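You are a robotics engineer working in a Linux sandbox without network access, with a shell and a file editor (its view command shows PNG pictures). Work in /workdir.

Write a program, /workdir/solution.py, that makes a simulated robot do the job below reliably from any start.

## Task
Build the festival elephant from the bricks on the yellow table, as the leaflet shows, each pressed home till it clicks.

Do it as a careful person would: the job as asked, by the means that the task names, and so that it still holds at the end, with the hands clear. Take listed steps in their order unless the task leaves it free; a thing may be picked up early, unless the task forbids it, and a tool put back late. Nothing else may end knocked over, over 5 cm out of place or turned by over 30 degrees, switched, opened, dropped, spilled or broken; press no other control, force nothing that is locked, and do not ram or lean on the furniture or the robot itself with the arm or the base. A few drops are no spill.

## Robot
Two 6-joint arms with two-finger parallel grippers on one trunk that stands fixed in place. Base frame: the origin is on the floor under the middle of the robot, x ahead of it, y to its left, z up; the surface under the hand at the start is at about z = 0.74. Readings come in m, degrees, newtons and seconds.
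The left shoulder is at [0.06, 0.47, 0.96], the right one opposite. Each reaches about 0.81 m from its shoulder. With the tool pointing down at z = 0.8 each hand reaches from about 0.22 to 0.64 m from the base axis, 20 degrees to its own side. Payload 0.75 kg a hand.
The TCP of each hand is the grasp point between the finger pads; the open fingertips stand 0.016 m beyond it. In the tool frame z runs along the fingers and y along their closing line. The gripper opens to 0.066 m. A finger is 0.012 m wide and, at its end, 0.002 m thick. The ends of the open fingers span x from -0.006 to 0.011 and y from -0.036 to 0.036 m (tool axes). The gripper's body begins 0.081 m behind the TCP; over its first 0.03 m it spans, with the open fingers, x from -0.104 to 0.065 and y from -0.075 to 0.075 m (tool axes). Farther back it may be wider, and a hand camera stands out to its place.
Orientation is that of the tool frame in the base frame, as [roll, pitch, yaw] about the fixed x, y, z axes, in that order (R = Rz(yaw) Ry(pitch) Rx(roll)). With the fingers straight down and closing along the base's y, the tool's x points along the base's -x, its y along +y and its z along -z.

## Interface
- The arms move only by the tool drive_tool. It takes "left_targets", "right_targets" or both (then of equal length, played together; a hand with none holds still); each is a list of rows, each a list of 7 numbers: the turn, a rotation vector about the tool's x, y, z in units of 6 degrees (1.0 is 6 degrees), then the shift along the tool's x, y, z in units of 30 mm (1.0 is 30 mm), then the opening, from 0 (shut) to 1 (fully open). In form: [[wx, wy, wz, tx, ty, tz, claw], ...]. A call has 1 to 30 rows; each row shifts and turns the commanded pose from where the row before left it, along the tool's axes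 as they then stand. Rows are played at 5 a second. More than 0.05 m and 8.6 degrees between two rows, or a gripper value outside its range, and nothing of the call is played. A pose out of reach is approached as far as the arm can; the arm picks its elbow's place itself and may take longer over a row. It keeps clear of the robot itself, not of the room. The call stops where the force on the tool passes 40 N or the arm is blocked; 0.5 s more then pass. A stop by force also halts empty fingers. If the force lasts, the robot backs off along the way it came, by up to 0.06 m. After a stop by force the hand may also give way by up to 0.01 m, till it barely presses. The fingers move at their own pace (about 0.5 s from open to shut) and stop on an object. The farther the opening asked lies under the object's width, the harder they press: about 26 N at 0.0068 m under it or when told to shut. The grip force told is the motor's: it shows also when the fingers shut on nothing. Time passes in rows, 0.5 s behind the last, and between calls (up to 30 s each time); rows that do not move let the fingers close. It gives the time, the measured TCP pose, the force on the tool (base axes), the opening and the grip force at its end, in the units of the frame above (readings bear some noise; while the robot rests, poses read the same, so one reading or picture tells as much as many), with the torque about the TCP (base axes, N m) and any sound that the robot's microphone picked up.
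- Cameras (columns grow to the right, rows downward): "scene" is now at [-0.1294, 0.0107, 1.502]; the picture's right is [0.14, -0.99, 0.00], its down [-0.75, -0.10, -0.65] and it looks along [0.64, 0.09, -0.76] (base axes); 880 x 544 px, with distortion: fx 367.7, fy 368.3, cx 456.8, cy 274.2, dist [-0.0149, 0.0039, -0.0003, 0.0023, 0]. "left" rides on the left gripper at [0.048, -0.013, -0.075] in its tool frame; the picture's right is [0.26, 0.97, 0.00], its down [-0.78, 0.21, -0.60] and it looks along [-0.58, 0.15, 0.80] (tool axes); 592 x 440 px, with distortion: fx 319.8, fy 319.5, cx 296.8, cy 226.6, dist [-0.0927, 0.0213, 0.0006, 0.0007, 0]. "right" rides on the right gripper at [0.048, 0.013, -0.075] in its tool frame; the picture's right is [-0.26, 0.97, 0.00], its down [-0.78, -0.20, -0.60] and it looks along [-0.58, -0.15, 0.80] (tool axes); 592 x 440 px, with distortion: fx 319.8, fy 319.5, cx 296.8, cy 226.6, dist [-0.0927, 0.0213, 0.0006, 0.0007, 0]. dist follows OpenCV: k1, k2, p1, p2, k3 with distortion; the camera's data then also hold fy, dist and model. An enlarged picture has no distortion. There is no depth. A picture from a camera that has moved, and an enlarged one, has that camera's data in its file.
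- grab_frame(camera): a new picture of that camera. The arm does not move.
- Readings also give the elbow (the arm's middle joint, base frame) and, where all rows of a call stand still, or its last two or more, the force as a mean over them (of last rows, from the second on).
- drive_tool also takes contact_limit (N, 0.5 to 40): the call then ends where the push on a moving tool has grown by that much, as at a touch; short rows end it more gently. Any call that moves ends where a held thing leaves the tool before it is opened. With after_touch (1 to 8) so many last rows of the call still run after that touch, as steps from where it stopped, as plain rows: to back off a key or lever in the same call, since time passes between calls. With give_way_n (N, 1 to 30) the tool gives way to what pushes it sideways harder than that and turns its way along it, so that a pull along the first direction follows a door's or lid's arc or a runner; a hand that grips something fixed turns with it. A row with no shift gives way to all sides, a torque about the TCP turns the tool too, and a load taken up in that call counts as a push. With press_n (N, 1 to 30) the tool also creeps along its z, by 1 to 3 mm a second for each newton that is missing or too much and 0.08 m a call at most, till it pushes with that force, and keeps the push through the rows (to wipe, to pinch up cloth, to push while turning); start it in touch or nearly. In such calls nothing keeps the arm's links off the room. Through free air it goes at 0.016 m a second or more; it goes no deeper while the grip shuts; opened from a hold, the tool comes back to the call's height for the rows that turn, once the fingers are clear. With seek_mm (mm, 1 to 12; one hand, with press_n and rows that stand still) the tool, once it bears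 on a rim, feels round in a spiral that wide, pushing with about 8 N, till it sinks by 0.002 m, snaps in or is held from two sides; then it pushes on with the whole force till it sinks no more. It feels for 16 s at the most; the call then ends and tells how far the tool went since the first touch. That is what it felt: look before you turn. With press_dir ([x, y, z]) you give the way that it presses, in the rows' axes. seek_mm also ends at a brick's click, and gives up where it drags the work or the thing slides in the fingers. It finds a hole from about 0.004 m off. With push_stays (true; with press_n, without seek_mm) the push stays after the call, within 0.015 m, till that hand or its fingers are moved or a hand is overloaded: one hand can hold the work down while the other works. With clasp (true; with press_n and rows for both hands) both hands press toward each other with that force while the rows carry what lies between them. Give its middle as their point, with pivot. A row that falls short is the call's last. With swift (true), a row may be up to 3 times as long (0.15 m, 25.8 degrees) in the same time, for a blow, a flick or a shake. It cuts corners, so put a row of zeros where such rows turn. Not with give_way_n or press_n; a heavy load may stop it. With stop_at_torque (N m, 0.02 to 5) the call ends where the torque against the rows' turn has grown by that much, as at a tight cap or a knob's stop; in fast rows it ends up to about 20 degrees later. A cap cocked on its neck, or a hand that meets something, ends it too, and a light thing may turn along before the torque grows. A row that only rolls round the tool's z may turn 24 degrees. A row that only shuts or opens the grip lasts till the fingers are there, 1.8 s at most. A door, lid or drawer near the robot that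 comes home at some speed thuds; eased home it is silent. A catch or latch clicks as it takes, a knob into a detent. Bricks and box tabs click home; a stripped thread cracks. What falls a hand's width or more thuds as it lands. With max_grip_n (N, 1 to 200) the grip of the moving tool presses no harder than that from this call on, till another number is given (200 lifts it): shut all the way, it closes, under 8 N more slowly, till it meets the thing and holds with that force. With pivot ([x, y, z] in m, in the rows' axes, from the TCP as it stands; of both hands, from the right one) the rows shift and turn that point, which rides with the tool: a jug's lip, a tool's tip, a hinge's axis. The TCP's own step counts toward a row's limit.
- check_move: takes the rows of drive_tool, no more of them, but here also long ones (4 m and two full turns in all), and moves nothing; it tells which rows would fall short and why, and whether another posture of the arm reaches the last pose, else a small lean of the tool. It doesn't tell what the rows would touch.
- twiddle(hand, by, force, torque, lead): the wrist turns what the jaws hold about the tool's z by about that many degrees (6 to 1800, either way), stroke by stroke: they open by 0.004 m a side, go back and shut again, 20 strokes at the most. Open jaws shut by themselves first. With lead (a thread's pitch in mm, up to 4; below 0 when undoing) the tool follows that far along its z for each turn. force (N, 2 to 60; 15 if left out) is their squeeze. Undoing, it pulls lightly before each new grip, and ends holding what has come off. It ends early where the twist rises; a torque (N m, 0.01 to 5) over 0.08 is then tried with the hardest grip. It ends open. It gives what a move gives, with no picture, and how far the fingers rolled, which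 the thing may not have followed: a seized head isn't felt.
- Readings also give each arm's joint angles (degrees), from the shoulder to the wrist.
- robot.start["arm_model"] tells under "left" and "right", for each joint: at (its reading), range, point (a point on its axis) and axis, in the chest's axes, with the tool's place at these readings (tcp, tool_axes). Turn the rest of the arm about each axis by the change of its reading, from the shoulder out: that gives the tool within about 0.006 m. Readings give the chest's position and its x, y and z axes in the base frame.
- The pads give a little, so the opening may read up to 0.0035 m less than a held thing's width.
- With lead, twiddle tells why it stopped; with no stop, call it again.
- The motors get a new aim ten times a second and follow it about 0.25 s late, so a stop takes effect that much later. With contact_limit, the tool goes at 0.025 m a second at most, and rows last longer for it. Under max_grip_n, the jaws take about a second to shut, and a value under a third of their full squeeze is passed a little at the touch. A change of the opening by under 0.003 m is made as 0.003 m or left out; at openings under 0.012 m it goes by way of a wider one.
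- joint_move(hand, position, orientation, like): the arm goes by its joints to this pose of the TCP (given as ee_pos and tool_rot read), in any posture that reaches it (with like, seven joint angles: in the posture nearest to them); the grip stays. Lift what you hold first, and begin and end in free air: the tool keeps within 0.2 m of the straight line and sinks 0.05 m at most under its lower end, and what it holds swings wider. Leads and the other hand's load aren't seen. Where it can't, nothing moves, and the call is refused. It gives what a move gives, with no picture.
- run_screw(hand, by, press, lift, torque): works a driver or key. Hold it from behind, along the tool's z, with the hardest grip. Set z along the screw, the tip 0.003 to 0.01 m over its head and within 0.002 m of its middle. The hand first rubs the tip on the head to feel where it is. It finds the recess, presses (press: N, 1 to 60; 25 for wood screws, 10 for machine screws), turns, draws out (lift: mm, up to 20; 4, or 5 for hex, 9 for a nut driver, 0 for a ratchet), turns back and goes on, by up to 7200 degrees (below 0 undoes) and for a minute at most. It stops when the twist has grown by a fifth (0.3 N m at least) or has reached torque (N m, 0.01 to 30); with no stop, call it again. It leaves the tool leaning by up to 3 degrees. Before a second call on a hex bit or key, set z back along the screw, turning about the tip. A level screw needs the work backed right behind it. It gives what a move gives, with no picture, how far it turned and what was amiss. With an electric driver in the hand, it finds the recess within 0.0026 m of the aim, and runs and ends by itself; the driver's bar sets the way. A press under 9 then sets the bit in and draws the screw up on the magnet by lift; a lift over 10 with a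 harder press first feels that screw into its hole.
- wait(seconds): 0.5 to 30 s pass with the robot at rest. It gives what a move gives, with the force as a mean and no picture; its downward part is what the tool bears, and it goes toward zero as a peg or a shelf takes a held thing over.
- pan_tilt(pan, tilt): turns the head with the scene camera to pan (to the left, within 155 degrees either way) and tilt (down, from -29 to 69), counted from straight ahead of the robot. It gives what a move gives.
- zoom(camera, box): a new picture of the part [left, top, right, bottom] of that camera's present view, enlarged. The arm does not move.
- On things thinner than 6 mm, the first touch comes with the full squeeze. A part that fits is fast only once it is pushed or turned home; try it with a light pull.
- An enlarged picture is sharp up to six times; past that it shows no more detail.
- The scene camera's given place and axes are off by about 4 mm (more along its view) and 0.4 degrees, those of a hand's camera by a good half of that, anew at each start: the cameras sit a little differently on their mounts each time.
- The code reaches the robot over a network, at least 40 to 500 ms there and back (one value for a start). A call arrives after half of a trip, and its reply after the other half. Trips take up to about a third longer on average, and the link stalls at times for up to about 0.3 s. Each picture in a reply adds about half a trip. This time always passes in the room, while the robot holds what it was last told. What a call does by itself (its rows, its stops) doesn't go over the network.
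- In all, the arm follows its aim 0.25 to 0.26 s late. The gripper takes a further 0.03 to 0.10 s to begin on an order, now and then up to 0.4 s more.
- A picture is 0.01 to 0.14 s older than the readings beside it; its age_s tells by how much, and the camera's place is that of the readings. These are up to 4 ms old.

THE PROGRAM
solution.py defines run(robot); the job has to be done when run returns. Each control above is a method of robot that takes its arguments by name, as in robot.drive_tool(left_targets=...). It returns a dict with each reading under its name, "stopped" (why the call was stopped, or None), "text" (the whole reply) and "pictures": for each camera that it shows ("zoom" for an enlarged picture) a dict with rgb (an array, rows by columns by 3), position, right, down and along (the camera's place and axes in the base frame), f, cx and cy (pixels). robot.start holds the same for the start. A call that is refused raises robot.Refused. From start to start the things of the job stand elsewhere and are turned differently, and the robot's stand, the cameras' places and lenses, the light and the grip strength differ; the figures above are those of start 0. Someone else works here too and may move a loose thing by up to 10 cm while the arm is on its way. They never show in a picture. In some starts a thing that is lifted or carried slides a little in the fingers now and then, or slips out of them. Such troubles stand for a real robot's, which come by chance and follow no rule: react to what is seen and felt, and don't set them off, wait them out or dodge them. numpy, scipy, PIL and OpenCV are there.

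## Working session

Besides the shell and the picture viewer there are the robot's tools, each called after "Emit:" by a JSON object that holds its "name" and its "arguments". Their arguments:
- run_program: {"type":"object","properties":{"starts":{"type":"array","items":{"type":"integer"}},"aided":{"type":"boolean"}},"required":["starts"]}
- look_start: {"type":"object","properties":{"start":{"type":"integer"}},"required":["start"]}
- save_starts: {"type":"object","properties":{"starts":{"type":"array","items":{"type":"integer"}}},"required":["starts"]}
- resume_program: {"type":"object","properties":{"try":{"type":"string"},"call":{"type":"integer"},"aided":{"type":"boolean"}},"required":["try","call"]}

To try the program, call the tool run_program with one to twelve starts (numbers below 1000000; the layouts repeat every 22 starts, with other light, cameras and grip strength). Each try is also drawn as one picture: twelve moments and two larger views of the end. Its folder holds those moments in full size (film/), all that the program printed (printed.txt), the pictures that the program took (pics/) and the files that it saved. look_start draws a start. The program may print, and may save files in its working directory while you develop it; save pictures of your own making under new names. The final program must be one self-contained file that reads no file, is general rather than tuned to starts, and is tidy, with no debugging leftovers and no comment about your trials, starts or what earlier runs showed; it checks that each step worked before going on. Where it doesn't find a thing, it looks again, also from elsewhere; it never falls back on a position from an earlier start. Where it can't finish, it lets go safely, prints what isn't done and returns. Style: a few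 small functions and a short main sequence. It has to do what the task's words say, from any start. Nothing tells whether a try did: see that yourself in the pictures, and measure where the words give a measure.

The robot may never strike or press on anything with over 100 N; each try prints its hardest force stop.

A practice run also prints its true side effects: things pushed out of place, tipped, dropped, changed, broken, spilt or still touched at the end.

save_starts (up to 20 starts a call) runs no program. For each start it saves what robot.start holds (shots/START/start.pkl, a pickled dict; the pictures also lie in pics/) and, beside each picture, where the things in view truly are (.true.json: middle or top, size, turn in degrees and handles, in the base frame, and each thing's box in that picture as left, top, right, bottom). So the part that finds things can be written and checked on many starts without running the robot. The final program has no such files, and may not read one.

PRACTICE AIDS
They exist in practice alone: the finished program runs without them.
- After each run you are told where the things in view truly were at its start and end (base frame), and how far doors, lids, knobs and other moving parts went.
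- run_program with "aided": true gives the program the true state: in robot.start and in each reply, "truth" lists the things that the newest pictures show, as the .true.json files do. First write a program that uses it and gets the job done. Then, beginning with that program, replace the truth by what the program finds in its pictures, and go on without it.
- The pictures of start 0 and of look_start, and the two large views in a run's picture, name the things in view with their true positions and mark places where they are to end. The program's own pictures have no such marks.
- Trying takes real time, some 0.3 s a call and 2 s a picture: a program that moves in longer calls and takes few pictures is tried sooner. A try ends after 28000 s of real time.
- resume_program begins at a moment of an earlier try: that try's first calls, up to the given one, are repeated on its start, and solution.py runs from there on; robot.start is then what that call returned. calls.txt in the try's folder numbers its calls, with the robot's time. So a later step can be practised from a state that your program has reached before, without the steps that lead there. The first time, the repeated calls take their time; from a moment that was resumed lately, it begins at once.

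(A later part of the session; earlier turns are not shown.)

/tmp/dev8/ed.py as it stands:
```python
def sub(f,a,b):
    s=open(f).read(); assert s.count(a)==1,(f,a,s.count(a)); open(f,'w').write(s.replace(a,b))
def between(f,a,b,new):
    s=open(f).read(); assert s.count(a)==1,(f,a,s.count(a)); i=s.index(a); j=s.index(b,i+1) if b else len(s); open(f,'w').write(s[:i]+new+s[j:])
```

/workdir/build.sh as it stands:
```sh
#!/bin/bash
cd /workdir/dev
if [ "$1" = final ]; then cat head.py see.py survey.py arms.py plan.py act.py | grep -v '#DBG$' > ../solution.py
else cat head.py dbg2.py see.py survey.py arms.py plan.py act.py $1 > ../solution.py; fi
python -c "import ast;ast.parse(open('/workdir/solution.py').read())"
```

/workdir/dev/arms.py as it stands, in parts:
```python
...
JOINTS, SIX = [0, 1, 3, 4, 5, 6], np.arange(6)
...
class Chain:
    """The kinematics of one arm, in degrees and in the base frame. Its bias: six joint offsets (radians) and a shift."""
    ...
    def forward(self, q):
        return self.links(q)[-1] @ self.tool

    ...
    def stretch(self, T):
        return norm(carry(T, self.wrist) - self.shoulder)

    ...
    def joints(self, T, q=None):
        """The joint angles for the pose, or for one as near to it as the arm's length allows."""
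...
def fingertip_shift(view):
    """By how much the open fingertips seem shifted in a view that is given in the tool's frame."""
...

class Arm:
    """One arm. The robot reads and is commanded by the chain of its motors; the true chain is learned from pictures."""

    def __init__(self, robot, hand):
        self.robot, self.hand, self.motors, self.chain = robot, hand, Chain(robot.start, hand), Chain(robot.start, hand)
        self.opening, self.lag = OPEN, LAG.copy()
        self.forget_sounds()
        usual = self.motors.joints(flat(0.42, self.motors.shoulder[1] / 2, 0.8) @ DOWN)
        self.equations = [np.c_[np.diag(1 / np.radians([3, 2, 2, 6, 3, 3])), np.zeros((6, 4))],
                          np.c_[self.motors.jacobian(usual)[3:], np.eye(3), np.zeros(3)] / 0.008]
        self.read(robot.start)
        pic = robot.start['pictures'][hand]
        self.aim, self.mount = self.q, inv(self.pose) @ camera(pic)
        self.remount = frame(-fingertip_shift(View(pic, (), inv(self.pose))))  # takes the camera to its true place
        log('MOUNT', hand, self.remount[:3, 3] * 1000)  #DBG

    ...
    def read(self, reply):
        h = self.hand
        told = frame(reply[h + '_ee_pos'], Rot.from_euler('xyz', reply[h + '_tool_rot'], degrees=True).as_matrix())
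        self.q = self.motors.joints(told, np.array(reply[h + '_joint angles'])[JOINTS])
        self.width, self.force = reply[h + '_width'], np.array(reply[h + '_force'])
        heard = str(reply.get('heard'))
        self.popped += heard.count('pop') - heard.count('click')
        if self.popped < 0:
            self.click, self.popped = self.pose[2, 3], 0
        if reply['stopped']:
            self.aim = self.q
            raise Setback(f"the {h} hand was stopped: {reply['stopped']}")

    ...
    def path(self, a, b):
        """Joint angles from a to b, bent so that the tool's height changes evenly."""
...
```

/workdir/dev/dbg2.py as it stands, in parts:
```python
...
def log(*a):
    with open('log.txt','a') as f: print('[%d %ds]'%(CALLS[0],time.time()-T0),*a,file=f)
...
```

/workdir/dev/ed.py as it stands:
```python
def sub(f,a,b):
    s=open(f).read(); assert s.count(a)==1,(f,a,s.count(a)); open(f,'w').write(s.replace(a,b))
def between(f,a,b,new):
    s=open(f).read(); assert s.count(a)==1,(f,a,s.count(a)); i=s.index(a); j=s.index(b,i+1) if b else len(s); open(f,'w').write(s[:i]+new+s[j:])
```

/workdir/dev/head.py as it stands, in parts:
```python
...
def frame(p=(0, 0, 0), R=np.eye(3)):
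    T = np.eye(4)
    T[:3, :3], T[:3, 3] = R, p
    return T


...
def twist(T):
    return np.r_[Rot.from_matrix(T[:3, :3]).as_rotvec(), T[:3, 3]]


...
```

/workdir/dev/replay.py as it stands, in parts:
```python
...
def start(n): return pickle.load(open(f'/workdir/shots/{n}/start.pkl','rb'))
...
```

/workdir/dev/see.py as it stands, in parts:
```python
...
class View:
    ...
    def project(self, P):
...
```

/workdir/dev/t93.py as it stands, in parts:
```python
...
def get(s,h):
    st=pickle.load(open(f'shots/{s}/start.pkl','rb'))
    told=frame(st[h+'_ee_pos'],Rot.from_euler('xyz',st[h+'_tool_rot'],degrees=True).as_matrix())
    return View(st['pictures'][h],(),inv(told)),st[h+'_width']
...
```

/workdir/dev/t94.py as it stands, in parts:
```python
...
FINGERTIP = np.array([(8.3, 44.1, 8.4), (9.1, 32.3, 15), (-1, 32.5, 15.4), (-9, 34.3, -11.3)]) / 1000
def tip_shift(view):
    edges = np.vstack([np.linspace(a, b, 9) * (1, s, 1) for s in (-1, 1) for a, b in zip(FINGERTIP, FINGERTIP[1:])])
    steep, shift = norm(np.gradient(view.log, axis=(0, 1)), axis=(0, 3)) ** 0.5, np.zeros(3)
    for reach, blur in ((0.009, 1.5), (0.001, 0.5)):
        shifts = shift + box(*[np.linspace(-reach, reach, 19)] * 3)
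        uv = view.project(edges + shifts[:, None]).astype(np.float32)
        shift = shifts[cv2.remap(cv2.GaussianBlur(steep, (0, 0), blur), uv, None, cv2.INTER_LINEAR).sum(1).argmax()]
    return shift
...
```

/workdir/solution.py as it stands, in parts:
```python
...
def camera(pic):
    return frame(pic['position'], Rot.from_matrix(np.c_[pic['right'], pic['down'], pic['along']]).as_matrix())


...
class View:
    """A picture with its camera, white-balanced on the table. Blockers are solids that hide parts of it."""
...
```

Emit:
{"name": "run_program", "arguments": {"starts": [1102,2202,19,261,4400,4401,4402,4403,4404,4405,4406,4407]}}

```text
start 1102: the program ran to its end; ended at 827 s after 886 calls; force stops 0; side effects: none; picture: runs/092_start1102/film.png
truly, at the start (base frame, m): green base plate middle [0.439, -0.247, 0.745], turned -105.0 degrees; grey two-by-two brick middle [0.599, 0.141, 0.752], turned 63.0 degrees; grey two-by-two brick middle [0.577, -0.164, 0.752], turned -54.0 degrees; grey two-by-six brick middle [0.474, 0.311, 0.752], turned 111.0 degrees; grey two-by-two sloped brick middle [0.569, 0.246, 0.752], turned -70.0 degrees; grey one-by-two brick middle [0.359, 0.421, 0.752], turned -140.0 degrees; red two-by-four brick middle [0.497, -0.056, 0.752], turned -106.0 degrees; grey two-by-four brick middle [0.474, 0.073, 0.752], turned -173.0 degrees; pink two-by-four brick middle [0.347, 0.184, 0.752], turned -22.0 degrees; grey two-by-two sloped brick middle [0.389, 0.022, 0.752], turned -11.0 degrees; blue two-by-two brick middle [0.624, 0.255, 0.752], turned 79.0 degrees; orange round brick middle [0.548, 0.055, 0.752], turned -28.0 degrees
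truly, at the end (base frame, m): green base plate middle [0.434, -0.253, 0.745], turned -104.0 degrees; grey two-by-two brick middle [0.438, -0.237, 0.758], turned 76.0 degrees; grey two-by-two brick middle [0.423, -0.299, 0.758], turned -14.0 degrees; grey two-by-six brick middle [0.43, -0.268, 0.777], turned 76.0 degrees; grey two-by-two sloped brick middle [0.446, -0.206, 0.816], turned 76.0 degrees; grey one-by-two brick middle [0.448, -0.198, 0.777], turned 166.0 degrees; red two-by-four brick middle [0.426, -0.284, 0.797], turned -104.0 degrees; grey two-by-four brick middle [0.442, -0.222, 0.797], turned 76.0 degrees; pink two-by-four brick middle [0.438, -0.237, 0.816], turned 166.0 degrees; grey two-by-two sloped brick middle [0.45, -0.191, 0.758], turned 76.0 degrees; blue two-by-two brick middle [0.426, -0.284, 0.816], turned 76.0 degrees; orange round brick middle [0.426, -0.284, 0.835], turned -14.0 degrees
The elephant is built.

start 2202: the program ran to its end; ended at 788 s after 845 calls; force stops 0; side effects: none; picture: runs/092_start2202/film.png
truly, at the start (base frame, m): green base plate middle [0.439, -0.247, 0.745], turned -105.0 degrees; grey two-by-two brick middle [0.599, 0.141, 0.752], turned 63.0 degrees; grey two-by-two brick middle [0.577, -0.164, 0.752], turned -54.0 degrees; grey two-by-six brick middle [0.474, 0.311, 0.752], turned 111.0 degrees; grey two-by-two sloped brick middle [0.569, 0.246, 0.752], turned -70.0 degrees; grey one-by-two brick middle [0.359, 0.421, 0.752], turned -140.0 degrees; red two-by-four brick middle [0.497, -0.056, 0.752], turned -106.0 degrees; grey two-by-four brick middle [0.474, 0.073, 0.752], turned -173.0 degrees; pink two-by-four brick middle [0.347, 0.184, 0.752], turned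 -22.0 degrees; grey two-by-two sloped brick middle [0.389, 0.022, 0.752], turned -11.0 degrees; blue two-by-two brick middle [0.624, 0.255, 0.752], turned 79.0 degrees; orange round brick middle [0.548, 0.055, 0.752], turned -28.0 degrees
truly, at the end (base frame, m): green base plate middle [0.439, -0.247, 0.745], turned -105.0 degrees; grey two-by-two brick middle [0.443, -0.231, 0.758], turned 75.0 degrees; grey two-by-two brick middle [0.426, -0.293, 0.758], turned -15.0 degrees; grey two-by-six brick middle [0.434, -0.262, 0.777], turned 75.0 degrees; grey two-by-two sloped brick middle [0.451, -0.2, 0.816], turned 75.0 degrees; grey one-by-two brick middle [0.453, -0.193, 0.777], turned 165.0 degrees; red two-by-four brick middle [0.43, -0.278, 0.797], turned -105.0 degrees; grey two-by-four brick middle [0.447, -0.216, 0.797], turned 75.0 degrees; pink two-by-four brick middle [0.442, -0.231, 0.816], turned 165.0 degrees; grey two-by-two sloped brick middle [0.455, -0.185, 0.758], turned 75.0 degrees; blue two-by-two brick middle [0.43, -0.278, 0.816], turned 75.0 degrees; orange round brick middle [0.43, -0.278, 0.835], turned -15.0 degrees
The elephant is built.

start 19: the program ran to its end; ended at 698 s after 791 calls; force stops 0; side effects: none; picture: runs/092_start19/film.png
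truly, at the start (base frame, m): green base plate middle [0.537, -0.039, 0.745], turned -72.0 degrees; grey two-by-two brick middle [0.418, 0.111, 0.752], turned -148.0 degrees; grey two-by-two brick middle [0.445, -0.221, 0.752], turned -2.0 degrees; grey two-by-six brick middle [0.595, 0.241, 0.752], turned 7.0 degrees; grey two-by-two sloped brick middle [0.323, 0.251, 0.752], turned 164.0 degrees; grey one-by-two brick middle [0.364, 0.107, 0.752], turned -105.0 degrees; red two-by-four brick middle [0.588, -0.324, 0.752], turned 176.0 degrees; grey two-by-four brick middle [0.411, -0.067, 0.752], turned -22.0 degrees; pink two-by-four brick middle [0.594, -0.247, 0.752], turned 113.0 degrees; grey two-by-two sloped brick middle [0.604, 0.15, 0.752], turned -172.0 degrees; blue two-by-two brick middle [0.516, 0.308, 0.752], turned 169.0 degrees; orange round brick middle [0.664, -0.101, 0.752], turned -94.0 degrees
truly, at the end (base frame, m): green base plate middle [0.442, 0.249, 0.745], turned -70.0 degrees; grey two-by-two brick middle [0.458, 0.204, 0.758], turned -160.0 degrees; grey two-by-two brick middle [0.436, 0.264, 0.758], turned 20.0 degrees; grey two-by-six brick middle [0.447, 0.234, 0.777], turned -70.0 degrees; grey two-by-two sloped brick middle [0.42, 0.31, 0.758], turned 110.0 degrees; grey one-by-two brick middle [0.423, 0.302, 0.777], turned -160.0 degrees; red two-by-four brick middle [0.452, 0.219, 0.797], turned -70.0 degrees; grey two-by-four brick middle [0.431, 0.279, 0.797], turned 110.0 degrees; pink two-by-four brick middle [0.436, 0.264, 0.816], turned 20.0 degrees; grey two-by-two sloped brick middle [0.425, 0.294, 0.816], turned 110.0 degrees; blue two-by-two brick middle [0.452, 0.219, 0.816], turned 110.0 degrees; orange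 round brick middle [0.452, 0.219, 0.835], turned -70.0 degrees
The elephant is built.

start 261: the program ran to its end; ended at 706 s after 775 calls; force stops 0; side effects: none; picture: runs/092_start261/film.png
truly, at the start (base frame, m): green base plate middle [0.537, -0.039, 0.745], turned -72.0 degrees; grey two-by-two brick middle [0.418, 0.111, 0.752], turned -148.0 degrees; grey two-by-two brick middle [0.445, -0.221, 0.752], turned -2.0 degrees; grey two-by-six brick middle [0.595, 0.241, 0.752], turned 7.0 degrees; grey two-by-two sloped brick middle [0.323, 0.251, 0.752], turned 164.0 degrees; grey one-by-two brick middle [0.364, 0.107, 0.752], turned -105.0 degrees; red two-by-four brick middle [0.588, -0.324, 0.752], turned 176.0 degrees; grey two-by-four brick middle [0.411, -0.067, 0.752], turned -22.0 degrees; pink two-by-four brick middle [0.594, -0.247, 0.752], turned 113.0 degrees; grey two-by-two sloped brick middle [0.604, 0.15, 0.752], turned -172.0 degrees; blue two-by-two brick middle [0.516, 0.308, 0.752], turned 169.0 degrees; orange round brick middle [0.664, -0.101, 0.752], turned -94.0 degrees
truly, at the end (base frame, m): green base plate middle [0.433, -0.222, 0.745], turned -72.0 degrees; grey two-by-two brick middle [0.429, -0.207, 0.758], turned -72.0 degrees; grey two-by-two brick middle [0.448, -0.268, 0.758], turned 107.0 degrees; grey two-by-six brick middle [0.438, -0.237, 0.777], turned -73.0 degrees; grey two-by-two sloped brick middle [0.414, -0.161, 0.758], turned 107.0 degrees; grey one-by-two brick middle [0.417, -0.169, 0.777], turned -163.0 degrees; red two-by-four brick middle [0.443, -0.253, 0.797], turned -73.0 degrees; grey two-by-four brick middle [0.424, -0.191, 0.797], turned 108.0 degrees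; pink two-by-four brick middle [0.428, -0.207, 0.816], turned -162.0 degrees; grey two-by-two sloped brick middle [0.419, -0.176, 0.816], turned 108.0 degrees; blue two-by-two brick middle [0.443, -0.253, 0.816], turned -163.0 degrees; orange round brick middle [0.443, -0.253, 0.835], turned 17.0 degrees
Looking again: a thing seems to have moved
The elephant is built.

start 4400: the program ran to its end; ended at 862 s after 845 calls; force stops 0; side effects: none; picture: runs/092_start4400/film.png
truly, at the start (base frame, m): green base plate middle [0.514, 0.044, 0.745], turned -89.0 degrees; grey two-by-two brick middle [0.623, 0.08, 0.752], turned -113.0 degrees; grey two-by-two brick middle [0.586, -0.113, 0.752], turned -100.0 degrees; grey two-by-six brick middle [0.628, 0.362, 0.752], turned 173.0 degrees; grey two-by-two sloped brick middle [0.605, 0.148, 0.752], turned -82.0 degrees; grey one-by-two brick middle [0.292, 0.201, 0.752], turned 121.0 degrees; red two-by-four brick middle [0.478, -0.149, 0.752], turned 122.0 degrees; grey two-by-four brick middle [0.468, -0.078, 0.752], turned -179.0 degrees; pink two-by-four brick middle [0.371, -0.058, 0.752], turned 122.0 degrees; grey two-by-two sloped brick middle [0.424, 0.414, 0.752], turned -21.0 degrees; blue two-by-two brick middle [0.394, 0.14, 0.752], turned 96.0 degrees; orange round brick middle [0.534, 0.21, 0.752], turned -37.0 degrees
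truly, at the end (base frame, m): green base plate middle [0.412, 0.186, 0.745], turned -88.0 degrees; grey two-by-two brick middle [0.413, 0.138, 0.758], turned -178.0 degrees; grey two-by-two brick middle [0.411, 0.202, 0.758], turned -179.0 degrees; grey two-by-six brick middle [0.412, 0.17, 0.777], turned 92.0 degrees; grey two-by-two sloped brick middle [0.41, 0.234, 0.816], turned 91.0 degrees; grey one-by-two brick middle [0.41, 0.241, 0.777], turned 1.0 degrees; red two-by-four brick middle [0.412, 0.154, 0.797], turned -88.0 degrees; grey two-by-four brick middle [0.411, 0.218, 0.797], turned -89.0 degrees; pink two-by-four brick middle [0.411, 0.202, 0.816], turned 1.0 degrees; grey two-by-two sloped brick middle [0.41, 0.249, 0.758], turned 92.0 degrees; blue two-by-two brick middle [0.412, 0.154, 0.816], turned 2.0 degrees; orange round brick middle [0.412, 0.154, 0.835], turned -89.0 degrees
Looking again: a thing seems to have moved
Looking again: a thing seems to have moved
Looking again: the grey 2x4 cannot be made out in the fingers
The elephant is built.

start 4401: the program ran to its end; ended at 719 s after 670 calls; force stops 0; side effects: none; picture: runs/092_start4401/film.png
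truly, at the start (base frame, m): green base plate middle [0.501, -0.264, 0.745], turned -92.0 degrees; grey two-by-two brick middle [0.385, -0.093, 0.752], turned -126.0 degrees; grey two-by-two brick middle [0.394, -0.175, 0.752], turned -75.0 degrees; grey two-by-six brick middle [0.406, 0.195, 0.752], turned -104.0 degrees; grey two-by-two sloped brick middle [0.553, -0.109, 0.752], turned -134.0 degrees; grey one-by-two brick middle [0.475, -0.098, 0.752], turned -79.0 degrees; red two-by-four brick middle [0.638, -0.218, 0.752], turned -23.0 degrees; grey two-by-four brick middle [0.329, -0.171, 0.752], turned 98.0 degrees; pink two-by-four brick middle [0.627, -0.545, 0.752], turned -51.0 degrees; grey two-by-two sloped brick middle [0.419, 0.009, 0.752], turned -98.0 degrees; blue two-by-two brick middle [0.476, 0.056, 0.752], turned 91.0 degrees; orange round brick middle [0.563, -0.408, 0.752], turned 70.0 degrees
truly, at the end (base frame, m): green base plate middle [0.499, -0.265, 0.745], turned -92.0 degrees; grey two-by-two brick middle [0.499, -0.249, 0.758], turned -92.0 degrees; grey two-by-two brick middle [0.497, -0.313, 0.758], turned -2.0 degrees; grey two-by-six brick middle [0.498, -0.281, 0.777], turned 88.0 degrees; grey two-by-two sloped brick middle [0.5, -0.217, 0.816], turned 88.0 degrees; grey one-by-two brick middle [0.501, -0.209, 0.777], turned -2.0 degrees; red two-by-four brick middle [0.497, -0.297, 0.797], turned 88.0 degrees; grey two-by-four brick middle [0.5, -0.233, 0.797], turned 88.0 degrees; pink two-by-four brick middle [0.499, -0.249, 0.816], turned -2.0 degrees; grey two-by-two sloped brick middle [0.501, -0.201, 0.758], turned 87.0 degrees; blue two-by-two brick middle [0.497, -0.297, 0.816], turned 178.0 degrees; orange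 round brick middle [0.497, -0.297, 0.835], turned 178.0 degrees
Looking again: a thing seems to have moved
Looking again: the left hand was stopped: stopped in row 8 (left hand): the held thing left the tool; the commanded pose is now the measured one
Looking again: the grey 2x6 slipped out
The elephant is built.

start 4402: the program ran to its end; ended at 796 s after 811 calls; force stops 1, the hardest at 47 N; side effects: none; picture: runs/092_start4402/film.png
truly, at the start (base frame, m): green base plate middle [0.439, -0.247, 0.745], turned -105.0 degrees; grey two-by-two brick middle [0.599, 0.141, 0.752], turned 63.0 degrees; grey two-by-two brick middle [0.577, -0.164, 0.752], turned -54.0 degrees; grey two-by-six brick middle [0.474, 0.311, 0.752], turned 111.0 degrees; grey two-by-two sloped brick middle [0.569, 0.246, 0.752], turned -70.0 degrees; grey one-by-two brick middle [0.359, 0.421, 0.752], turned -140.0 degrees; red two-by-four brick middle [0.497, -0.056, 0.752], turned -106.0 degrees; grey two-by-four brick middle [0.474, 0.073, 0.752], turned -173.0 degrees; pink two-by-four brick middle [0.347, 0.184, 0.752], turned -22.0 degrees; grey two-by-two sloped brick middle [0.389, 0.022, 0.752], turned -11.0 degrees; blue two-by-two brick middle [0.624, 0.255, 0.752], turned 79.0 degrees; orange round brick middle [0.548, 0.055, 0.752], turned -28.0 degrees
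truly, at the end (base frame, m): green base plate middle [0.441, -0.246, 0.745], turned -106.0 degrees; grey two-by-two brick middle [0.445, -0.231, 0.758], turned 74.0 degrees; grey two-by-two brick middle [0.427, -0.292, 0.758], turned -16.0 degrees; grey two-by-six brick middle [0.436, -0.262, 0.777], turned 74.0 degrees; grey two-by-two sloped brick middle [0.454, -0.2, 0.816], turned 74.0 degrees; grey one-by-two brick middle [0.457, -0.192, 0.777], turned 163.0 degrees; red two-by-four brick middle [0.432, -0.277, 0.797], turned -106.0 degrees; grey two-by-four brick middle [0.45, -0.216, 0.797], turned 74.0 degrees; pink two-by-four brick middle [0.445, -0.231, 0.816], turned -16.0 degrees; grey two-by-two sloped brick middle [0.459, -0.185, 0.758], turned 74.0 degrees; blue two-by-two brick middle [0.431, -0.277, 0.816], turned 74.0 degrees; orange round brick middle [0.431, -0.277, 0.835], turned -16.0 degrees
Looking again: the pink 2x4 is not where it was seen
The elephant is built.

start 4403: the program ran to its end; ended at 842 s after 845 calls; force stops 0; side effects: none; picture: runs/092_start4403/film.png
truly, at the start (base frame, m): green base plate middle [0.302, 0.004, 0.745], turned -70.0 degrees; grey two-by-two brick middle [0.426, -0.138, 0.752], turned 115.0 degrees; grey two-by-two brick middle [0.564, -0.106, 0.752], turned 23.0 degrees; grey two-by-six brick middle [0.582, 0.099, 0.752], turned 60.0 degrees; grey two-by-two sloped brick middle [0.66, 0.1, 0.752], turned -162.0 degrees; grey one-by-two brick middle [0.396, 0.183, 0.752], turned 121.0 degrees; red two-by-four brick middle [0.469, -0.289, 0.752], turned 91.0 degrees; grey two-by-four brick middle [0.482, -0.132, 0.752], turned 82.0 degrees; pink two-by-four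 brick middle [0.287, -0.3, 0.752], turned -23.0 degrees; grey two-by-two sloped brick middle [0.485, 0.195, 0.752], turned 53.0 degrees; blue two-by-two brick middle [0.59, 0.306, 0.752], turned 21.0 degrees; orange round brick middle [0.547, 0.004, 0.752], turned 77.0 degrees
truly, at the end (base frame, m): green base plate middle [0.342, -0.22, 0.745], turned -70.0 degrees; grey two-by-two brick middle [0.358, -0.265, 0.758], turned -160.0 degrees; grey two-by-two brick middle [0.337, -0.205, 0.758], turned 110.0 degrees; grey two-by-six brick middle [0.347, -0.235, 0.777], turned 110.0 degrees; grey two-by-two sloped brick middle [0.326, -0.175, 0.816], turned 110.0 degrees; grey one-by-two brick middle [0.323, -0.167, 0.777], turned 20.0 degrees; red two-by-four brick middle [0.353, -0.25, 0.797], turned 110.0 degrees; grey two-by-four brick middle [0.331, -0.19, 0.797], turned 110.0 degrees; pink two-by-four brick middle [0.337, -0.205, 0.816], turned 20.0 degrees; grey two-by-two sloped brick middle [0.321, -0.16, 0.758], turned 110.0 degrees; blue two-by-two brick middle [0.353, -0.25, 0.816], turned 20.0 degrees; orange round brick middle [0.353, -0.25, 0.835], turned 110.0 degrees
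Looking again: a thing seems to have moved
Looking again: the pink 2x4 is not where it was seen
Looking again: a thing seems to have moved
Looking again: a thing seems to have moved
The elephant is built.

start 4404: the program ran to its end; ended at 852 s after 721 calls; force stops 0; side effects: none; picture: runs/092_start4404/film.png
truly, at the start (base frame, m): green base plate middle [0.39, 0.274, 0.745], turned -79.0 degrees; grey two-by-two brick middle [0.592, 0.406, 0.752], turned -24.0 degrees; grey two-by-two brick middle [0.643, -0.058, 0.752], turned -68.0 degrees; grey two-by-six brick middle [0.609, 0.106, 0.752], turned 8.0 degrees; grey two-by-two sloped brick middle [0.513, 0.185, 0.752], turned 12.0 degrees; grey one-by-two brick middle [0.318, 0.417, 0.752], turned 169.0 degrees; red two-by-four brick middle [0.513, -0.079, 0.752], turned -154.0 degrees; grey two-by-four brick middle [0.427, 0.012, 0.752], turned -82.0 degrees; pink two-by-four brick middle [0.487, 0.125, 0.752], turned 9.0 degrees; grey two-by-two sloped brick middle [0.553, 0.326, 0.752], turned 110.0 degrees; blue two-by-two brick middle [0.542, 0.254, 0.752], turned -47.0 degrees; orange round brick middle [0.212, -0.001, 0.752], turned -170.0 degrees
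truly, at the end (base frame, m): green base plate middle [0.389, 0.273, 0.745], turned -79.0 degrees; grey two-by-two brick middle [0.398, 0.226, 0.758], turned -79.0 degrees; grey two-by-two brick middle [0.386, 0.288, 0.758], turned -79.0 degrees; grey two-by-six brick middle [0.392, 0.257, 0.777], turned -79.0 degrees; grey two-by-two sloped brick middle [0.38, 0.32, 0.816], turned 101.0 degrees; grey one-by-two brick middle [0.378, 0.328, 0.777], turned -169.0 degrees; red two-by-four brick middle [0.395, 0.241, 0.797], turned -79.0 degrees; grey two-by-four brick middle [0.383, 0.304, 0.797], turned -79.0 degrees; pink two-by-four brick middle [0.386, 0.288, 0.816], turned 11.0 degrees; grey two-by-two sloped brick middle [0.377, 0.336, 0.758], turned 101.0 degrees; blue two-by-two brick middle [0.395, 0.241, 0.816], turned -79.0 degrees; orange round brick middle [0.395, 0.241, 0.835], turned 101.0 degrees
Looking again: a thing seems to have moved
Looking again: the grey 2x2 cannot be made out in the fingers
The elephant is built.

start 4405: the program ran to its end; ended at 831 s after 810 calls; force stops 0; side effects: none; picture: runs/092_start4405/film.png
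truly, at the start (base frame, m): green base plate middle [0.357, 0.001, 0.745], turned -152.0 degrees; grey two-by-two brick middle [0.631, 0.225, 0.752], turned -145.0 degrees; grey two-by-two brick middle [0.493, -0.287, 0.752], turned 146.0 degrees; grey two-by-six brick middle [0.534, -0.077, 0.752], turned -100.0 degrees; grey two-by-two sloped brick middle [0.323, 0.247, 0.752], turned 49.0 degrees; grey one-by-two brick middle [0.514, 0.239, 0.752], turned 69.0 degrees; red two-by-four brick middle [0.438, -0.212, 0.752], turned 92.0 degrees; grey two-by-four brick middle [0.299, -0.183, 0.752], turned 170.0 degrees; pink two-by-four brick middle [0.64, -0.109, 0.752], turned -117.0 degrees; grey two-by-two sloped brick middle [0.563, 0.22, 0.752], turned -108.0 degrees; blue two-by-two brick middle [0.501, 0.084, 0.752], turned -22.0 degrees; orange round brick middle [0.555, -0.242, 0.752], turned -139.0 degrees
truly, at the end (base frame, m): green base plate middle [0.384, 0.192, 0.745], turned -150.0 degrees; grey two-by-two brick middle [0.343, 0.167, 0.758], turned -60.0 degrees; grey two-by-six brick middle [0.37, 0.184, 0.777], turned 30.0 degrees; red two-by-four brick middle [0.357, 0.175, 0.797], turned -150.0 degrees; pink two-by-four brick middle [0.398, 0.2, 0.816], turned -60.0 degrees; grey two-by-two sloped brick middle [0.426, 0.216, 0.816], turned 30.0 degrees; blue two-by-two brick middle [0.357, 0.175, 0.816], turned 120.0 degrees; orange round brick middle [0.357, 0.175, 0.835], turned -59.0 degrees
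The elephant is built.

start 4406: the program ran to its end; ended at 881 s after 877 calls; force stops 0; side effects: none; picture: runs/092_start4406/film.png
truly, at the start (base frame, m): green base plate middle [0.492, 0.07, 0.745], turned -167.0 degrees; grey two-by-two brick middle [0.487, 0.215, 0.752], turned -91.0 degrees; grey two-by-two brick middle [0.502, -0.122, 0.752], turned -159.0 degrees; grey two-by-six brick middle [0.633, 0.286, 0.752], turned -130.0 degrees; grey two-by-two sloped brick middle [0.675, 0.142, 0.752], turned -74.0 degrees; grey one-by-two brick middle [0.256, 0.178, 0.752], turned 8.0 degrees; red two-by-four brick middle [0.51, -0.218, 0.752], turned -109.0 degrees; grey two-by-four brick middle [0.669, -0.242, 0.752], turned 59.0 degrees; pink two-by-four brick middle [0.408, -0.255, 0.752], turned -104.0 degrees; grey two-by-two sloped brick middle [0.511, -0.046, 0.752], turned 163.0 degrees; blue two-by-two brick middle [0.315, -0.007, 0.752], turned 85.0 degrees; orange round brick middle [0.424, -0.117, 0.752], turned -173.0 degrees
truly, at the end (base frame, m): green base plate middle [0.398, 0.191, 0.745], turned -166.0 degrees; grey two-by-two brick middle [0.351, 0.179, 0.758], turned -76.0 degrees; grey two-by-six brick middle [0.382, 0.187, 0.777], turned -166.0 degrees; grey two-by-two sloped brick middle [0.444, 0.202, 0.816], turned 14.0 degrees; red two-by-four brick middle [0.367, 0.183, 0.797], turned -166.0 degrees; pink two-by-four brick middle [0.413, 0.195, 0.816], turned 104.0 degrees; blue two-by-two brick middle [0.367, 0.183, 0.816], turned -166.0 degrees; orange round brick middle [0.366, 0.183, 0.835], turned -76.0 degrees
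Looking again: the grey 2x2 is not where it was seen
The elephant is built.

start 4407: the program ran to its end; ended at 727 s after 754 calls; force stops 0; side effects: none; picture: runs/092_start4407/film.png
truly, at the start (base frame, m): green base plate middle [0.485, -0.016, 0.745], turned -67.0 degrees; grey two-by-two brick middle [0.485, 0.11, 0.752], turned 175.0 degrees; grey two-by-two brick middle [0.41, -0.226, 0.752], turned -42.0 degrees; grey two-by-six brick middle [0.619, 0.281, 0.752], turned 151.0 degrees; grey two-by-two sloped brick middle [0.462, 0.428, 0.752], turned -180.0 degrees; grey one-by-two brick middle [0.465, 0.324, 0.752], turned -174.0 degrees; red two-by-four brick middle [0.338, 0.034, 0.752], turned -158.0 degrees; grey two-by-four brick middle [0.659, -0.088, 0.752], turned 174.0 degrees; pink two-by-four brick middle [0.353, 0.142, 0.752], turned 70.0 degrees; grey two-by-two sloped brick middle [0.643, 0.126, 0.752], turned 71.0 degrees; blue two-by-two brick middle [0.323, 0.29, 0.752], turned 6.0 degrees; orange round brick middle [0.543, -0.2, 0.752], turned 171.0 degrees
truly, at the end (base frame, m): green base plate middle [0.415, 0.191, 0.745], turned -67.0 degrees; grey two-by-two brick middle [0.434, 0.147, 0.758], turned -157.0 degrees; grey two-by-two brick middle [0.408, 0.206, 0.758], turned 23.0 degrees; grey two-by-six brick middle [0.421, 0.176, 0.777], turned 113.0 degrees; grey two-by-two sloped brick middle [0.389, 0.25, 0.758], turned 113.0 degrees; grey one-by-two brick middle [0.392, 0.242, 0.777], turned -157.0 degrees; red two-by-four brick middle [0.427, 0.162, 0.796], turned 113.0 degrees; grey two-by-four brick middle [0.402, 0.22, 0.797], turned -67.0 degrees; pink two-by-four brick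 middle [0.408, 0.206, 0.816], turned -157.0 degrees; grey two-by-two sloped brick middle [0.396, 0.235, 0.816], turned 113.0 degrees; blue two-by-two brick middle [0.427, 0.162, 0.816], turned -67.0 degrees; orange round brick middle [0.427, 0.162, 0.835], turned -156.0 degrees
The elephant is built.
```

```bash
cd /workdir && python - <<'EOF'
import glob,os,re,numpy as np
for pat in ('068','092'):
    Y=[]
    for f in sorted(glob.glob(f'runs/{pat}_start*/log.txt')):
        L=open(f).read(); H=' '.join(l for l in L.splitlines() if 'HEARD' in l)
        y=np.median([float(m) for m in re.findall(r'H \(\S+ (\S+) ',L)]); Y.append(y)
        if pat=='092': print(f[5:-8],'clicks',H.count('click'),'pops',H.count('pop'),'thuds',H.count('thud'),'thumb',L.count('THUMB'),'jam',L.count('JAM'),'y',y,re.findall(r'MOUNT (.*)',L))
    print(pat,'rms off-centre of the held brick, mm:',np.sqrt(np.mean(np.square(Y))).round(2))
EOF
for s in 4400 4404; do echo == $s; grep -B8 -A6 "cannot be made out" runs/092_start$s/log.txt | cut -c1-170; done; echo == 4401; grep -B3 -A3 "left the tool\|slipped out" runs/092_start4401/log.txt | cut -c1-170; grep -B10 -A8 THUMB runs/092_start4402/log.txt | cut -c1-140 | head -40
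```

```text
068 rms off-centre of the held brick, mm: 1.78
092_start1102 clicks 11 pops 0 thuds 0 thumb 2 jam 0 y -0.2 ['left [-0.333  0.556  2.556]', 'right [ 4.556 -1.333 -4.556]']
092_start19 clicks 11 pops 0 thuds 0 thumb 0 jam 0 y -0.4 ['left [ 1.    -1.556 -0.222]', 'right [-6.667 -2.556  0.444]']
092_start2202 clicks 11 pops 0 thuds 0 thumb 0 jam 0 y -0.3 ['left [ 3.778  0.111 -4.444]', 'right [-3.667 -0.444  6.   ]']
092_start261 clicks 11 pops 0 thuds 0 thumb 0 jam 0 y -0.2 ['left [ 2.444 -0.667  2.778]', 'right [ 3.222 -0.222 -5.667]']
092_start4400 clicks 11 pops 0 thuds 0 thumb 0 jam 0 y -0.1 ['left [ 0.889 -1.222  2.   ]', 'right [ 6.556 -6.111 -1.778]']
092_start4401 clicks 12 pops 1 thuds 0 thumb 0 jam 0 y -0.4 ['left [-1.111  1.444  0.889]', 'right [ 3.     0.778 -2.333]']
092_start4402 clicks 11 pops 0 thuds 0 thumb 1 jam 0 y -0.3 ['left [-1.444  1.778  2.333]', 'right [-0.556 -1.778  4.111]']
092_start4403 clicks 11 pops 0 thuds 0 thumb 0 jam 0 y -0.5 ['left [-0.444  0.333  0.889]', 'right [-0.778  0.222 -5.   ]']
092_start4404 clicks 12 pops 1 thuds 0 thumb 0 jam 0 y -0.4 ['left [-2.889  2.444  1.333]', 'right [ 4.222 -8.667  2.667]']
092_start4405 clicks 11 pops 0 thuds 0 thumb 0 jam 0 y -0.3 ['left [ 1.333  0.889 -2.333]', 'right [ 2.667 -0.889 -4.222]']
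092_start4406 clicks 11 pops 0 thuds 0 thumb 0 jam 0 y -0.4 ['left [ 0.333 -1.    -0.111]', 'right [ 1.333  0.889 -1.556]']
092_start4407 clicks 11 pops 0 thuds 0 thumb 0 jam 0 y -0.1 ['left [-0.667  2.889  1.667]', 'right [-3.222 -2.111  0.111]']
092 rms off-centre of the held brick, mm: 0.32
== 4400
[545 959s] sight grey 2x4 0.83 (-0.4 -0.4 -0.0 | -0.0 0.0 0.0)
[545 959s] off (0.4 -3.2 2.1 | 0.2 0.0 0.3)
[547 961s] sight grey 2x4 0.84 (0.0 0.1 0.2 | -0.1 -0.0 0.0)
[547 961s] off (0.7 -3.4 2.3 | 0.2 0.1 0.3)
[549 963s] sight grey 2x4 0.83 (-0.0 0.0 0.0 | -0.0 -0.0 -0.0)
[549 963s] off (0.7 -3.4 2.3 | 0.2 0.1 0.3)
[551 965s] sight grey 2x4 0.83 (0.0 -0.0 -0.1 | 0.0 -0.0 -0.0)
[552 967s] gripped 0.0309 (-1.2 -3.5 -0.2 | -0.0 -0.0 -0.1)
[554 973s] !! the grey 2x4 cannot be made out in the fingers 
[570 996s] SURVEY 6 plate q 0.83 [0.416 0.196] 5 [] unknown [array([ 0.4  , -0.689]), array([ 0.709, -0.689])]
[572 1000s] sight green plate 0.76 (-0.5 -0.5 -0.2 | 0.4 -0.0 -0.1)
[572 1000s] PUT 6 grey 2x4 left [0.398 0.052]
[575 1003s] sight grey 2x4 0.81 (-1.4 -0.7 -0.6 | 0.3 0.7 0.0)
[577 1006s] sight grey 2x4 0.8 (0.3 0.2 0.4 | 0.2 -0.1 0.1)
[577 1006s] off (0.6 -1.6 -31.2 | 0.1 -0.3 0.1)
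== 4404
[103 247s] sight grey 2x2 0.84 (-0.0 -0.2 0.1 | -0.1 -0.4 0.1)
[103 247s] off (0.5 -5.3 0.4 | 0.1 0.5 0.2)
[105 250s] sight grey 2x2 0.82 (-0.1 -0.1 0.3 | -0.1 0.1 -0.0)
[105 250s] off (3.6 -4.8 2.8 | 0.2 0.3 0.2)
[107 252s] sight grey 2x2 0.82 (-0.1 -0.1 -0.3 | -0.0 0.1 -0.0)
[107 252s] off (4.8 -4.7 2.6 | 0.2 0.5 0.2)
[109 255s] sight grey 2x2 0.83 (0.0 0.0 0.0 | 0.0 0.0 0.0)
[110 256s] gripped 0.0308 (1.3 0.3 -0.2 | 0.0 0.2 0.2)
[112 264s] !! the grey 2x2 cannot be made out in the fingers 
[128 296s] SURVEY 1 plate q 0.92 [0.382 0.279] 9 [] unknown []
[130 302s] sight green plate 0.89 (4.4 0.9 -0.2 | 0.2 0.1 -0.2)
[130 302s] PUT 1 grey 2x2 left [0.341 0.017]
[132 306s] sight grey 2x2 0.86 (9.7 -0.2 1.2 | -0.3 -0.2 -0.0)
[134 310s] sight grey 2x2 0.84 (-0.2 -0.1 -0.1 | -0.1 0.0 0.0)
[134 310s] off (-0.1 -0.7 -32.4 | -0.3 0.1 0.3)
== 4401
[121 266s] sight grey 2x6 0.86 (-0.3 -0.5 -0.2 | 0.0 0.3 -0.1)
[121 266s] off (1.0 -0.4 -0.8 | -0.2 0.2 0.1)
[122 268s] gripped 0.0307 (-0.4 -0.6 0.0 | -0.0 0.1 -0.1)
[123 270s] !! the left hand was stopped: stopped in row 8 (left hand): the held thing left the tool; the commanded pose is now the measured one 
[139 298s] SURVEY 2 plate q 0.90 [ 0.498 -0.265] 9 [] unknown []
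[139 300s] RELAY grey 2x6 [0.393 0.139] roll 0 left t10 [0.314 0.004]
[141 306s] sight grey 2x6 0.88 (1.0 0.1 0.8 | -0.1 -0.0 0.1)
--
[145 314s] sight grey 2x6 0.87 (-0.2 0.0 -0.2 | -0.0 0.2 -0.1)
[145 314s] off (0.7 -0.3 -0.1 | 0.1 0.2 0.2)
[146 315s] gripped 0.0307 (-0.2 -0.2 -0.1 | -0.2 0.1 -0.1)
[149 324s] !! the grey 2x6 slipped out 
[165 350s] SURVEY 2 plate q 0.90 [ 0.498 -0.265] 9 [] unknown []
[167 355s] sight green plate 0.87 (0.6 -0.6 -0.8 | -0.1 -0.1 -0.1)
[167 355s]   bias [ 2.3  0.9 -0.1 -7.5  1.5  1.2] [4.  2.7 6.2]
[190 385s]   q 0.86 0.84 (-0.2 -0.1 6.3 | 0.4 -0.1 -0.1) H (0.7 -0.3 1.1 | -0.2 0.1 0.1) F [ 0.  -0.2  1. ]
[191 387s] lowered
[192 388s] press 7 [ 0.1 -1.  12.2] 4.8
[194 392s]   q 0.85 0.85 (-0.2 0.2 3.4 | 0.1 -0.3 -0.0) H (0.7 -0.3 1.1 | -0.2 0.1 0.1) F [ 0.   0.4 11.1]
[195 394s] press 13 [ 1.4 -0.7 18.6] 4.3
[197 398s]   q 0.86 0.85 (-0.2 0.1 2.7 | 0.0 -0.4 -0.0) H (0.7 -0.3 1.1 | -0.2 0.1 0.1) F [ 2.6  0.3 18.3]
[198 400s] press 19 [ 3.8  1.2 17.6] 2.0
[199 401s] press 25 [ 4.9  3.  25.1] 1.8
[200 403s] press 31 [ 4.4  2.  27.1] 1.7
[201 404s] press 37 [ 6.8  3.2 34.8] 1.2
[207 409s] THUMB grey 2x6
[208 411s] seat 0.91 (-0.3 -0.1 0.8 | -0.3 -0.3 0.0)
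[212 414s] press 7 [-2.2 -1.8 17. ] 66.6
[213 415s] press 13 [-0.7 -1.5 20.8] 66.5
[214 416s] press 19 [ 0.4 -0.3 23.3] 66.5
[215 417s] press 25 [ 1.9  1.4 26.7] 66.4
[216 418s] press 31 [ 2.1  0.  32.4] 66.3
[217 420s] HEARD click
[230 438s] SURVEY 3 plate q 0.85 [ 0.442 -0.247] 8 [] unknown []
```

Emit:
{"name": "save_starts", "arguments": {"starts": [4400,4404]}}

```text
shots/4400: start.pkl, pics/000_scene.true.json, pics/000_right.true.json, pics/000_left.true.json
shots/4404: start.pkl, pics/000_scene.true.json, pics/000_right.true.json, pics/000_left.true.json
```

```bash
cd /workdir && grep -B30 "cannot be made out" runs/092_start440[04]/log.txt | grep "RELAY\|PUT" | cut -c1-150; cat > dev/t95.py <<'EOF'
exec(open('dev/t94.py').read().split('t0=time')[0])
from PIL import Image
tiles=[]
for s in (4400,4404):
    v,w=get(s,'right'); x=tip_shift(v); print(s,w,x*1000); im=np.ascontiguousarray(v.rgb).copy()
    for k in(-1,1): cv2.polylines(im,[(v.project(FINGERTIP*(1,k,1)+x)*16).astype(np.int32)],False,(255,0,0),1,cv2.LINE_AA,4)
    tiles.append(im)
Image.fromarray(np.hstack(tiles)).save('pics/tips2.png')
EOF
python dev/t95.py
```

```text
runs/092_start4400/log.txt-[535 947s] RELAY grey 2x4 [ 0.471 -0.069] roll 0 right t-20 [0.394 0.052]
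runs/092_start4404/log.txt-[94 229s] RELAY grey 2x2 [ 0.613 -0.119] roll 0 right t-30 [0.346 0.02 ]
4400 0.066 [-3.3 -0.4  6.3]
4404 0.0661 [1.  0.2 1.2]
```

View /workdir/pics/tips2.png

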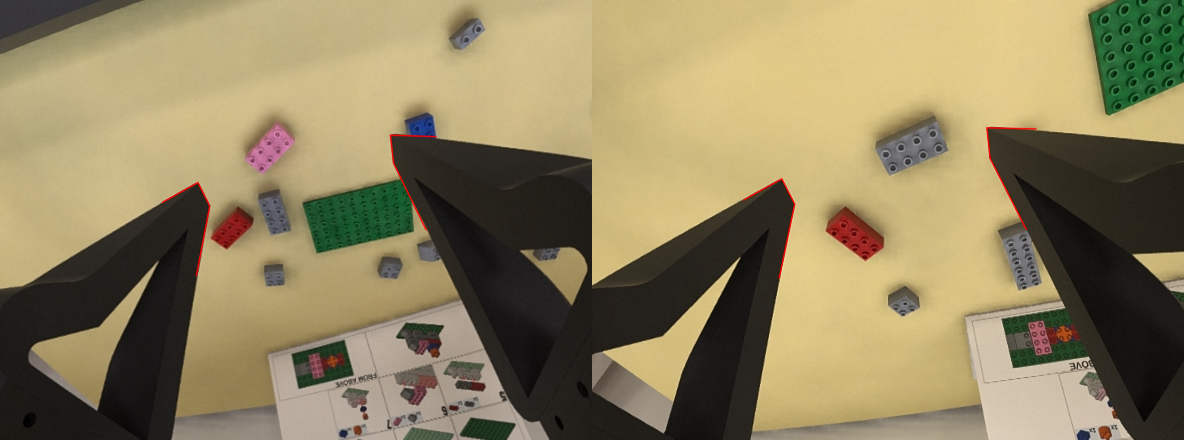

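```bash
cd /workdir && cat > dev/t96.py <<'EOF'
exec(open('dev/t93.py').read().split('R=pickle')[0])
n=0
for d in sorted(glob.glob('shots/*'),key=lambda s:int(s[6:])):
    st=pickle.load(open(d+'/start.pkl','rb'))
    for h in ('left','right'):
        told=frame(st[h+'_ee_pos'],Rot.from_euler('xyz',st[h+'_tool_rot'],degrees=True).as_matrix())
        c=Chain(st,h); q=c.joints(told,np.array(st[h+'_joint angles'])[JOINTS]); e=twist(inv(told)@c.forward(q)); n+=1
        if norm(e[3:])>0.0003: print(d,h,e[3:]*1000,'stretch %.3f'%c.stretch(told),q,st[h+'_joint angles'])
print(n)
EOF
python dev/t96.py
```

```text
shots/4 right [ 2.2 -4.4  2.8] stretch 0.601 [ 64.1  39.5  32.9   0.1 108.7  63.9] [64.1, 42.5, 0.0, 26.7, 0.1, 111.8, 63.9]
shots/4400 right [ 3.3 -6.5  4.4] stretch 0.604 [ 63.6  36.8  32.9   0.1 110.4  63.4] [63.6, 42.5, 0.0, 21.6, 0.1, 116.1, 63.4]
shots/4404 right [ 5.2 -8.5  3.9] stretch 0.606 [ 58.7  47.5  33.    0.1 100.7  58.5] [58.7, 56.6, 0.0, 14.4, 0.1, 110.0, 58.5]
236
```

```bash
cd /workdir/dev && python - <<'EOF'
from ed import sub
A='arms.py'
sub(A,"""        pic = robot.start['pictures'][hand]
        self.aim, self.mount = self.q, inv(self.pose) @ camera(pic)
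        self.remount = frame(-fingertip_shift(View(pic, (), inv(self.pose))))  # takes the camera to its true place
""","""        pic, to_tool = robot.start['pictures'][hand], inv(told_pose(robot.start, hand))
        self.aim, self.mount = self.q, to_tool @ camera(pic)
        self.remount = frame(-fingertip_shift(View(pic, (), to_tool)))  # takes the camera to its true place
""")
sub(A,"""        told = frame(reply[h + '_ee_pos'], Rot.from_euler('xyz', reply[h + '_tool_rot'], degrees=True).as_matrix())
        self.q = self.motors.joints(told, np.array""","""        self.q = self.motors.joints(told_pose(reply, h), np.array""")
sub(A,"""class Arm:
""","""def told_pose(reply, hand):
    return frame(reply[hand + '_ee_pos'], Rot.from_euler('xyz', reply[hand + '_tool_rot'], degrees=True).as_matrix())


class Arm:
""")
EOF
cd .. && ./build.sh final && md5sum solution.py && cp solution.py keep/solution_final_b.py && diff keep/solution_final_a.py solution.py; python - <<'EOF'
import pickle,glob,numpy as np,types,sys
sys.path.insert(0,'/workdir'); sys.dont_write_bytecode=True
import solution as S
X=[]
for d in glob.glob('shots/*'):
    r=types.SimpleNamespace(start=pickle.load(open(d+'/start.pkl','rb')))
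    for h in('left','right'):
        a=S.Arm(r,h); X.append(np.r_[a.remount[:3,3],a.mount[:3,3]*(1,1 if h=='right' else -1,1)]*1000)
        if d[6:] in('4','4400','4404') and h=='right': print(d,X[-1].round(1))
print(np.percentile(X,[0,50,100],axis=0).round(1))
EOF
```

```text
6681e7471604d704c43554d0961ff34c  solution.py
768a769,770
> # The outline of an open fingertip as the hand's camera sees it, in the tool's frame.
> FINGERTIP = np.array([(8.3, 44.1, 8.4), (9.1, 32.3, 15.0), (-1.0, 32.5, 15.4), (-9.0, 34.3, -11.3)]) / 1000
840a843,853
> def fingertip_shift(view):
>     """By how much the open fingertips seem shifted in a view that is given in the tool's frame."""
>     edges = np.vstack([np.linspace(a, b, 9) * (1, s, 1) for s in (-1, 1) for a, b in zip(FINGERTIP, FINGERTIP[1:])])
>     steep, shift = norm(np.gradient(view.log, axis=(0, 1)), axis=(0, 3)) ** 0.5, np.zeros(3)
>     for reach, blur in ((0.009, 1.5), (0.001, 0.5)):
>         shifts = shift + box(*[np.linspace(-reach, reach, 19)] * 3)
>         uv = view.project(edges + shifts[:, None]).astype(np.float32)
>         shift = shifts[cv2.remap(cv2.GaussianBlur(steep, (0, 0), blur), uv, None, cv2.INTER_LINEAR).sum(1).argmax()]
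>     return shift
> 
> 
860a874,877
> def told_pose(reply, hand):
>     return frame(reply[hand + '_ee_pos'], Rot.from_euler('xyz', reply[hand + '_tool_rot'], degrees=True).as_matrix())
> 
> 
867c884
<         self.click = np.inf  # the tool's height at the last click, unless something has popped off since
---
>         self.forget_sounds()
872c889,898
<         self.aim, self.mount = self.q, inv(self.pose) @ camera(robot.start['pictures'][hand])
---
>         pic, to_tool = robot.start['pictures'][hand], inv(told_pose(robot.start, hand))
>         self.aim, self.mount = self.q, to_tool @ camera(pic)
>         self.remount = frame(-fingertip_shift(View(pic, (), to_tool)))  # takes the camera to its true place
> 
>     def forget_sounds(self):
>         self.click, self.popped = np.inf, 0  # the tool's height at a brick's click, and how many have sprung up again
> 
>     def clicked(self, high=np.inf):
>         """Whether a brick has clicked with the tool under this height, and each that popped has clicked again."""
>         return self.click < high and not self.popped
876,877c902
<         told = frame(reply[h + '_ee_pos'], Rot.from_euler('xyz', reply[h + '_tool_rot'], degrees=True).as_matrix())
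<         self.q = self.motors.joints(told, np.array(reply[h + '_joint angles'])[JOINTS])
---
>         self.q = self.motors.joints(told_pose(reply, h), np.array(reply[h + '_joint angles'])[JOINTS])
880c905,907
<         self.click = np.inf if 'pop' in heard else self.pose[2, 3] if 'click' in heard else self.click
---
>         self.popped += heard.count('pop') - heard.count('click')
>         if self.popped < 0:
>             self.click, self.popped = self.pose[2, 3], 0
970c997
<             if self.click < high or self.force[2] > (most if self.pose[2, 3] > low else 22):
---
>             if self.clicked(high) or self.force[2] > (most if self.pose[2, 3] > low else 22):
1003c1030
<         return View(pic, finger_solids(self.pose, self.width), self.pose @ inv(told))
---
>         return View(pic, finger_solids(self.pose, self.width), self.pose @ self.remount @ inv(told))
1298c1325,1326
<         self.arm.click, self.down = np.inf, TABLE  # down: the tool's height with the brick home
---
>         self.down = TABLE  # the tool's height with the brick home
>         self.arm.forget_sounds()
1363c1391
<         return self.arm.click < self.down + HOME
---
>         return self.arm.clicked(self.down + HOME)
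1395,1396c1423,1426
<         arm, part, self.arm.click = self.arm, self.load.part, np.inf
<         for dx in (0, PITCH, -PITCH) if part.half[0] > 0.02 else (0, 0):
---
>         arm, part = self.arm, self.load.part
>         lengthwise = abs(self.seat[0, 0]) * part.half[0] > 0.02  # a brick that lies across is levered off at its ends
>         arm.forget_sounds()
>         for dx in (0, PITCH, -PITCH) if lengthwise else (0, 0):
1403c1433,1435
<                 list(arm.push(35))
---
>                 for _ in arm.push(35):
>                     if arm.pose[2, 3] < T[2, 3] - 0.01:
>                         break
1406c1438
<             if arm.click < np.inf:
---
>             if arm.clicked():
1409c1441
<         print(f'No click was heard from the {part.name}, but it is down on its seat and was pressed as hard as is safe.')
---
>         print(f'The click of the {part.name} is not certain, but it is down on its seat and was pressed as hard as is safe.')
shots/4404 [ -1.   -0.2  -1.2  47.5  13.1 -73.7]
shots/4 [ -4.2  -1.2   0.6  47.4  13.  -73.3]
shots/4400 [  3.3   0.4  -6.3  47.3  13.  -73.7]
[[ -6.7  -5.3  -6.3  46.8  12.4 -74.9]
 [  0.1  -0.    0.2  47.3  13.  -73.9]
 [  4.6   4.3   6.   49.   13.4 -72.1]]
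```

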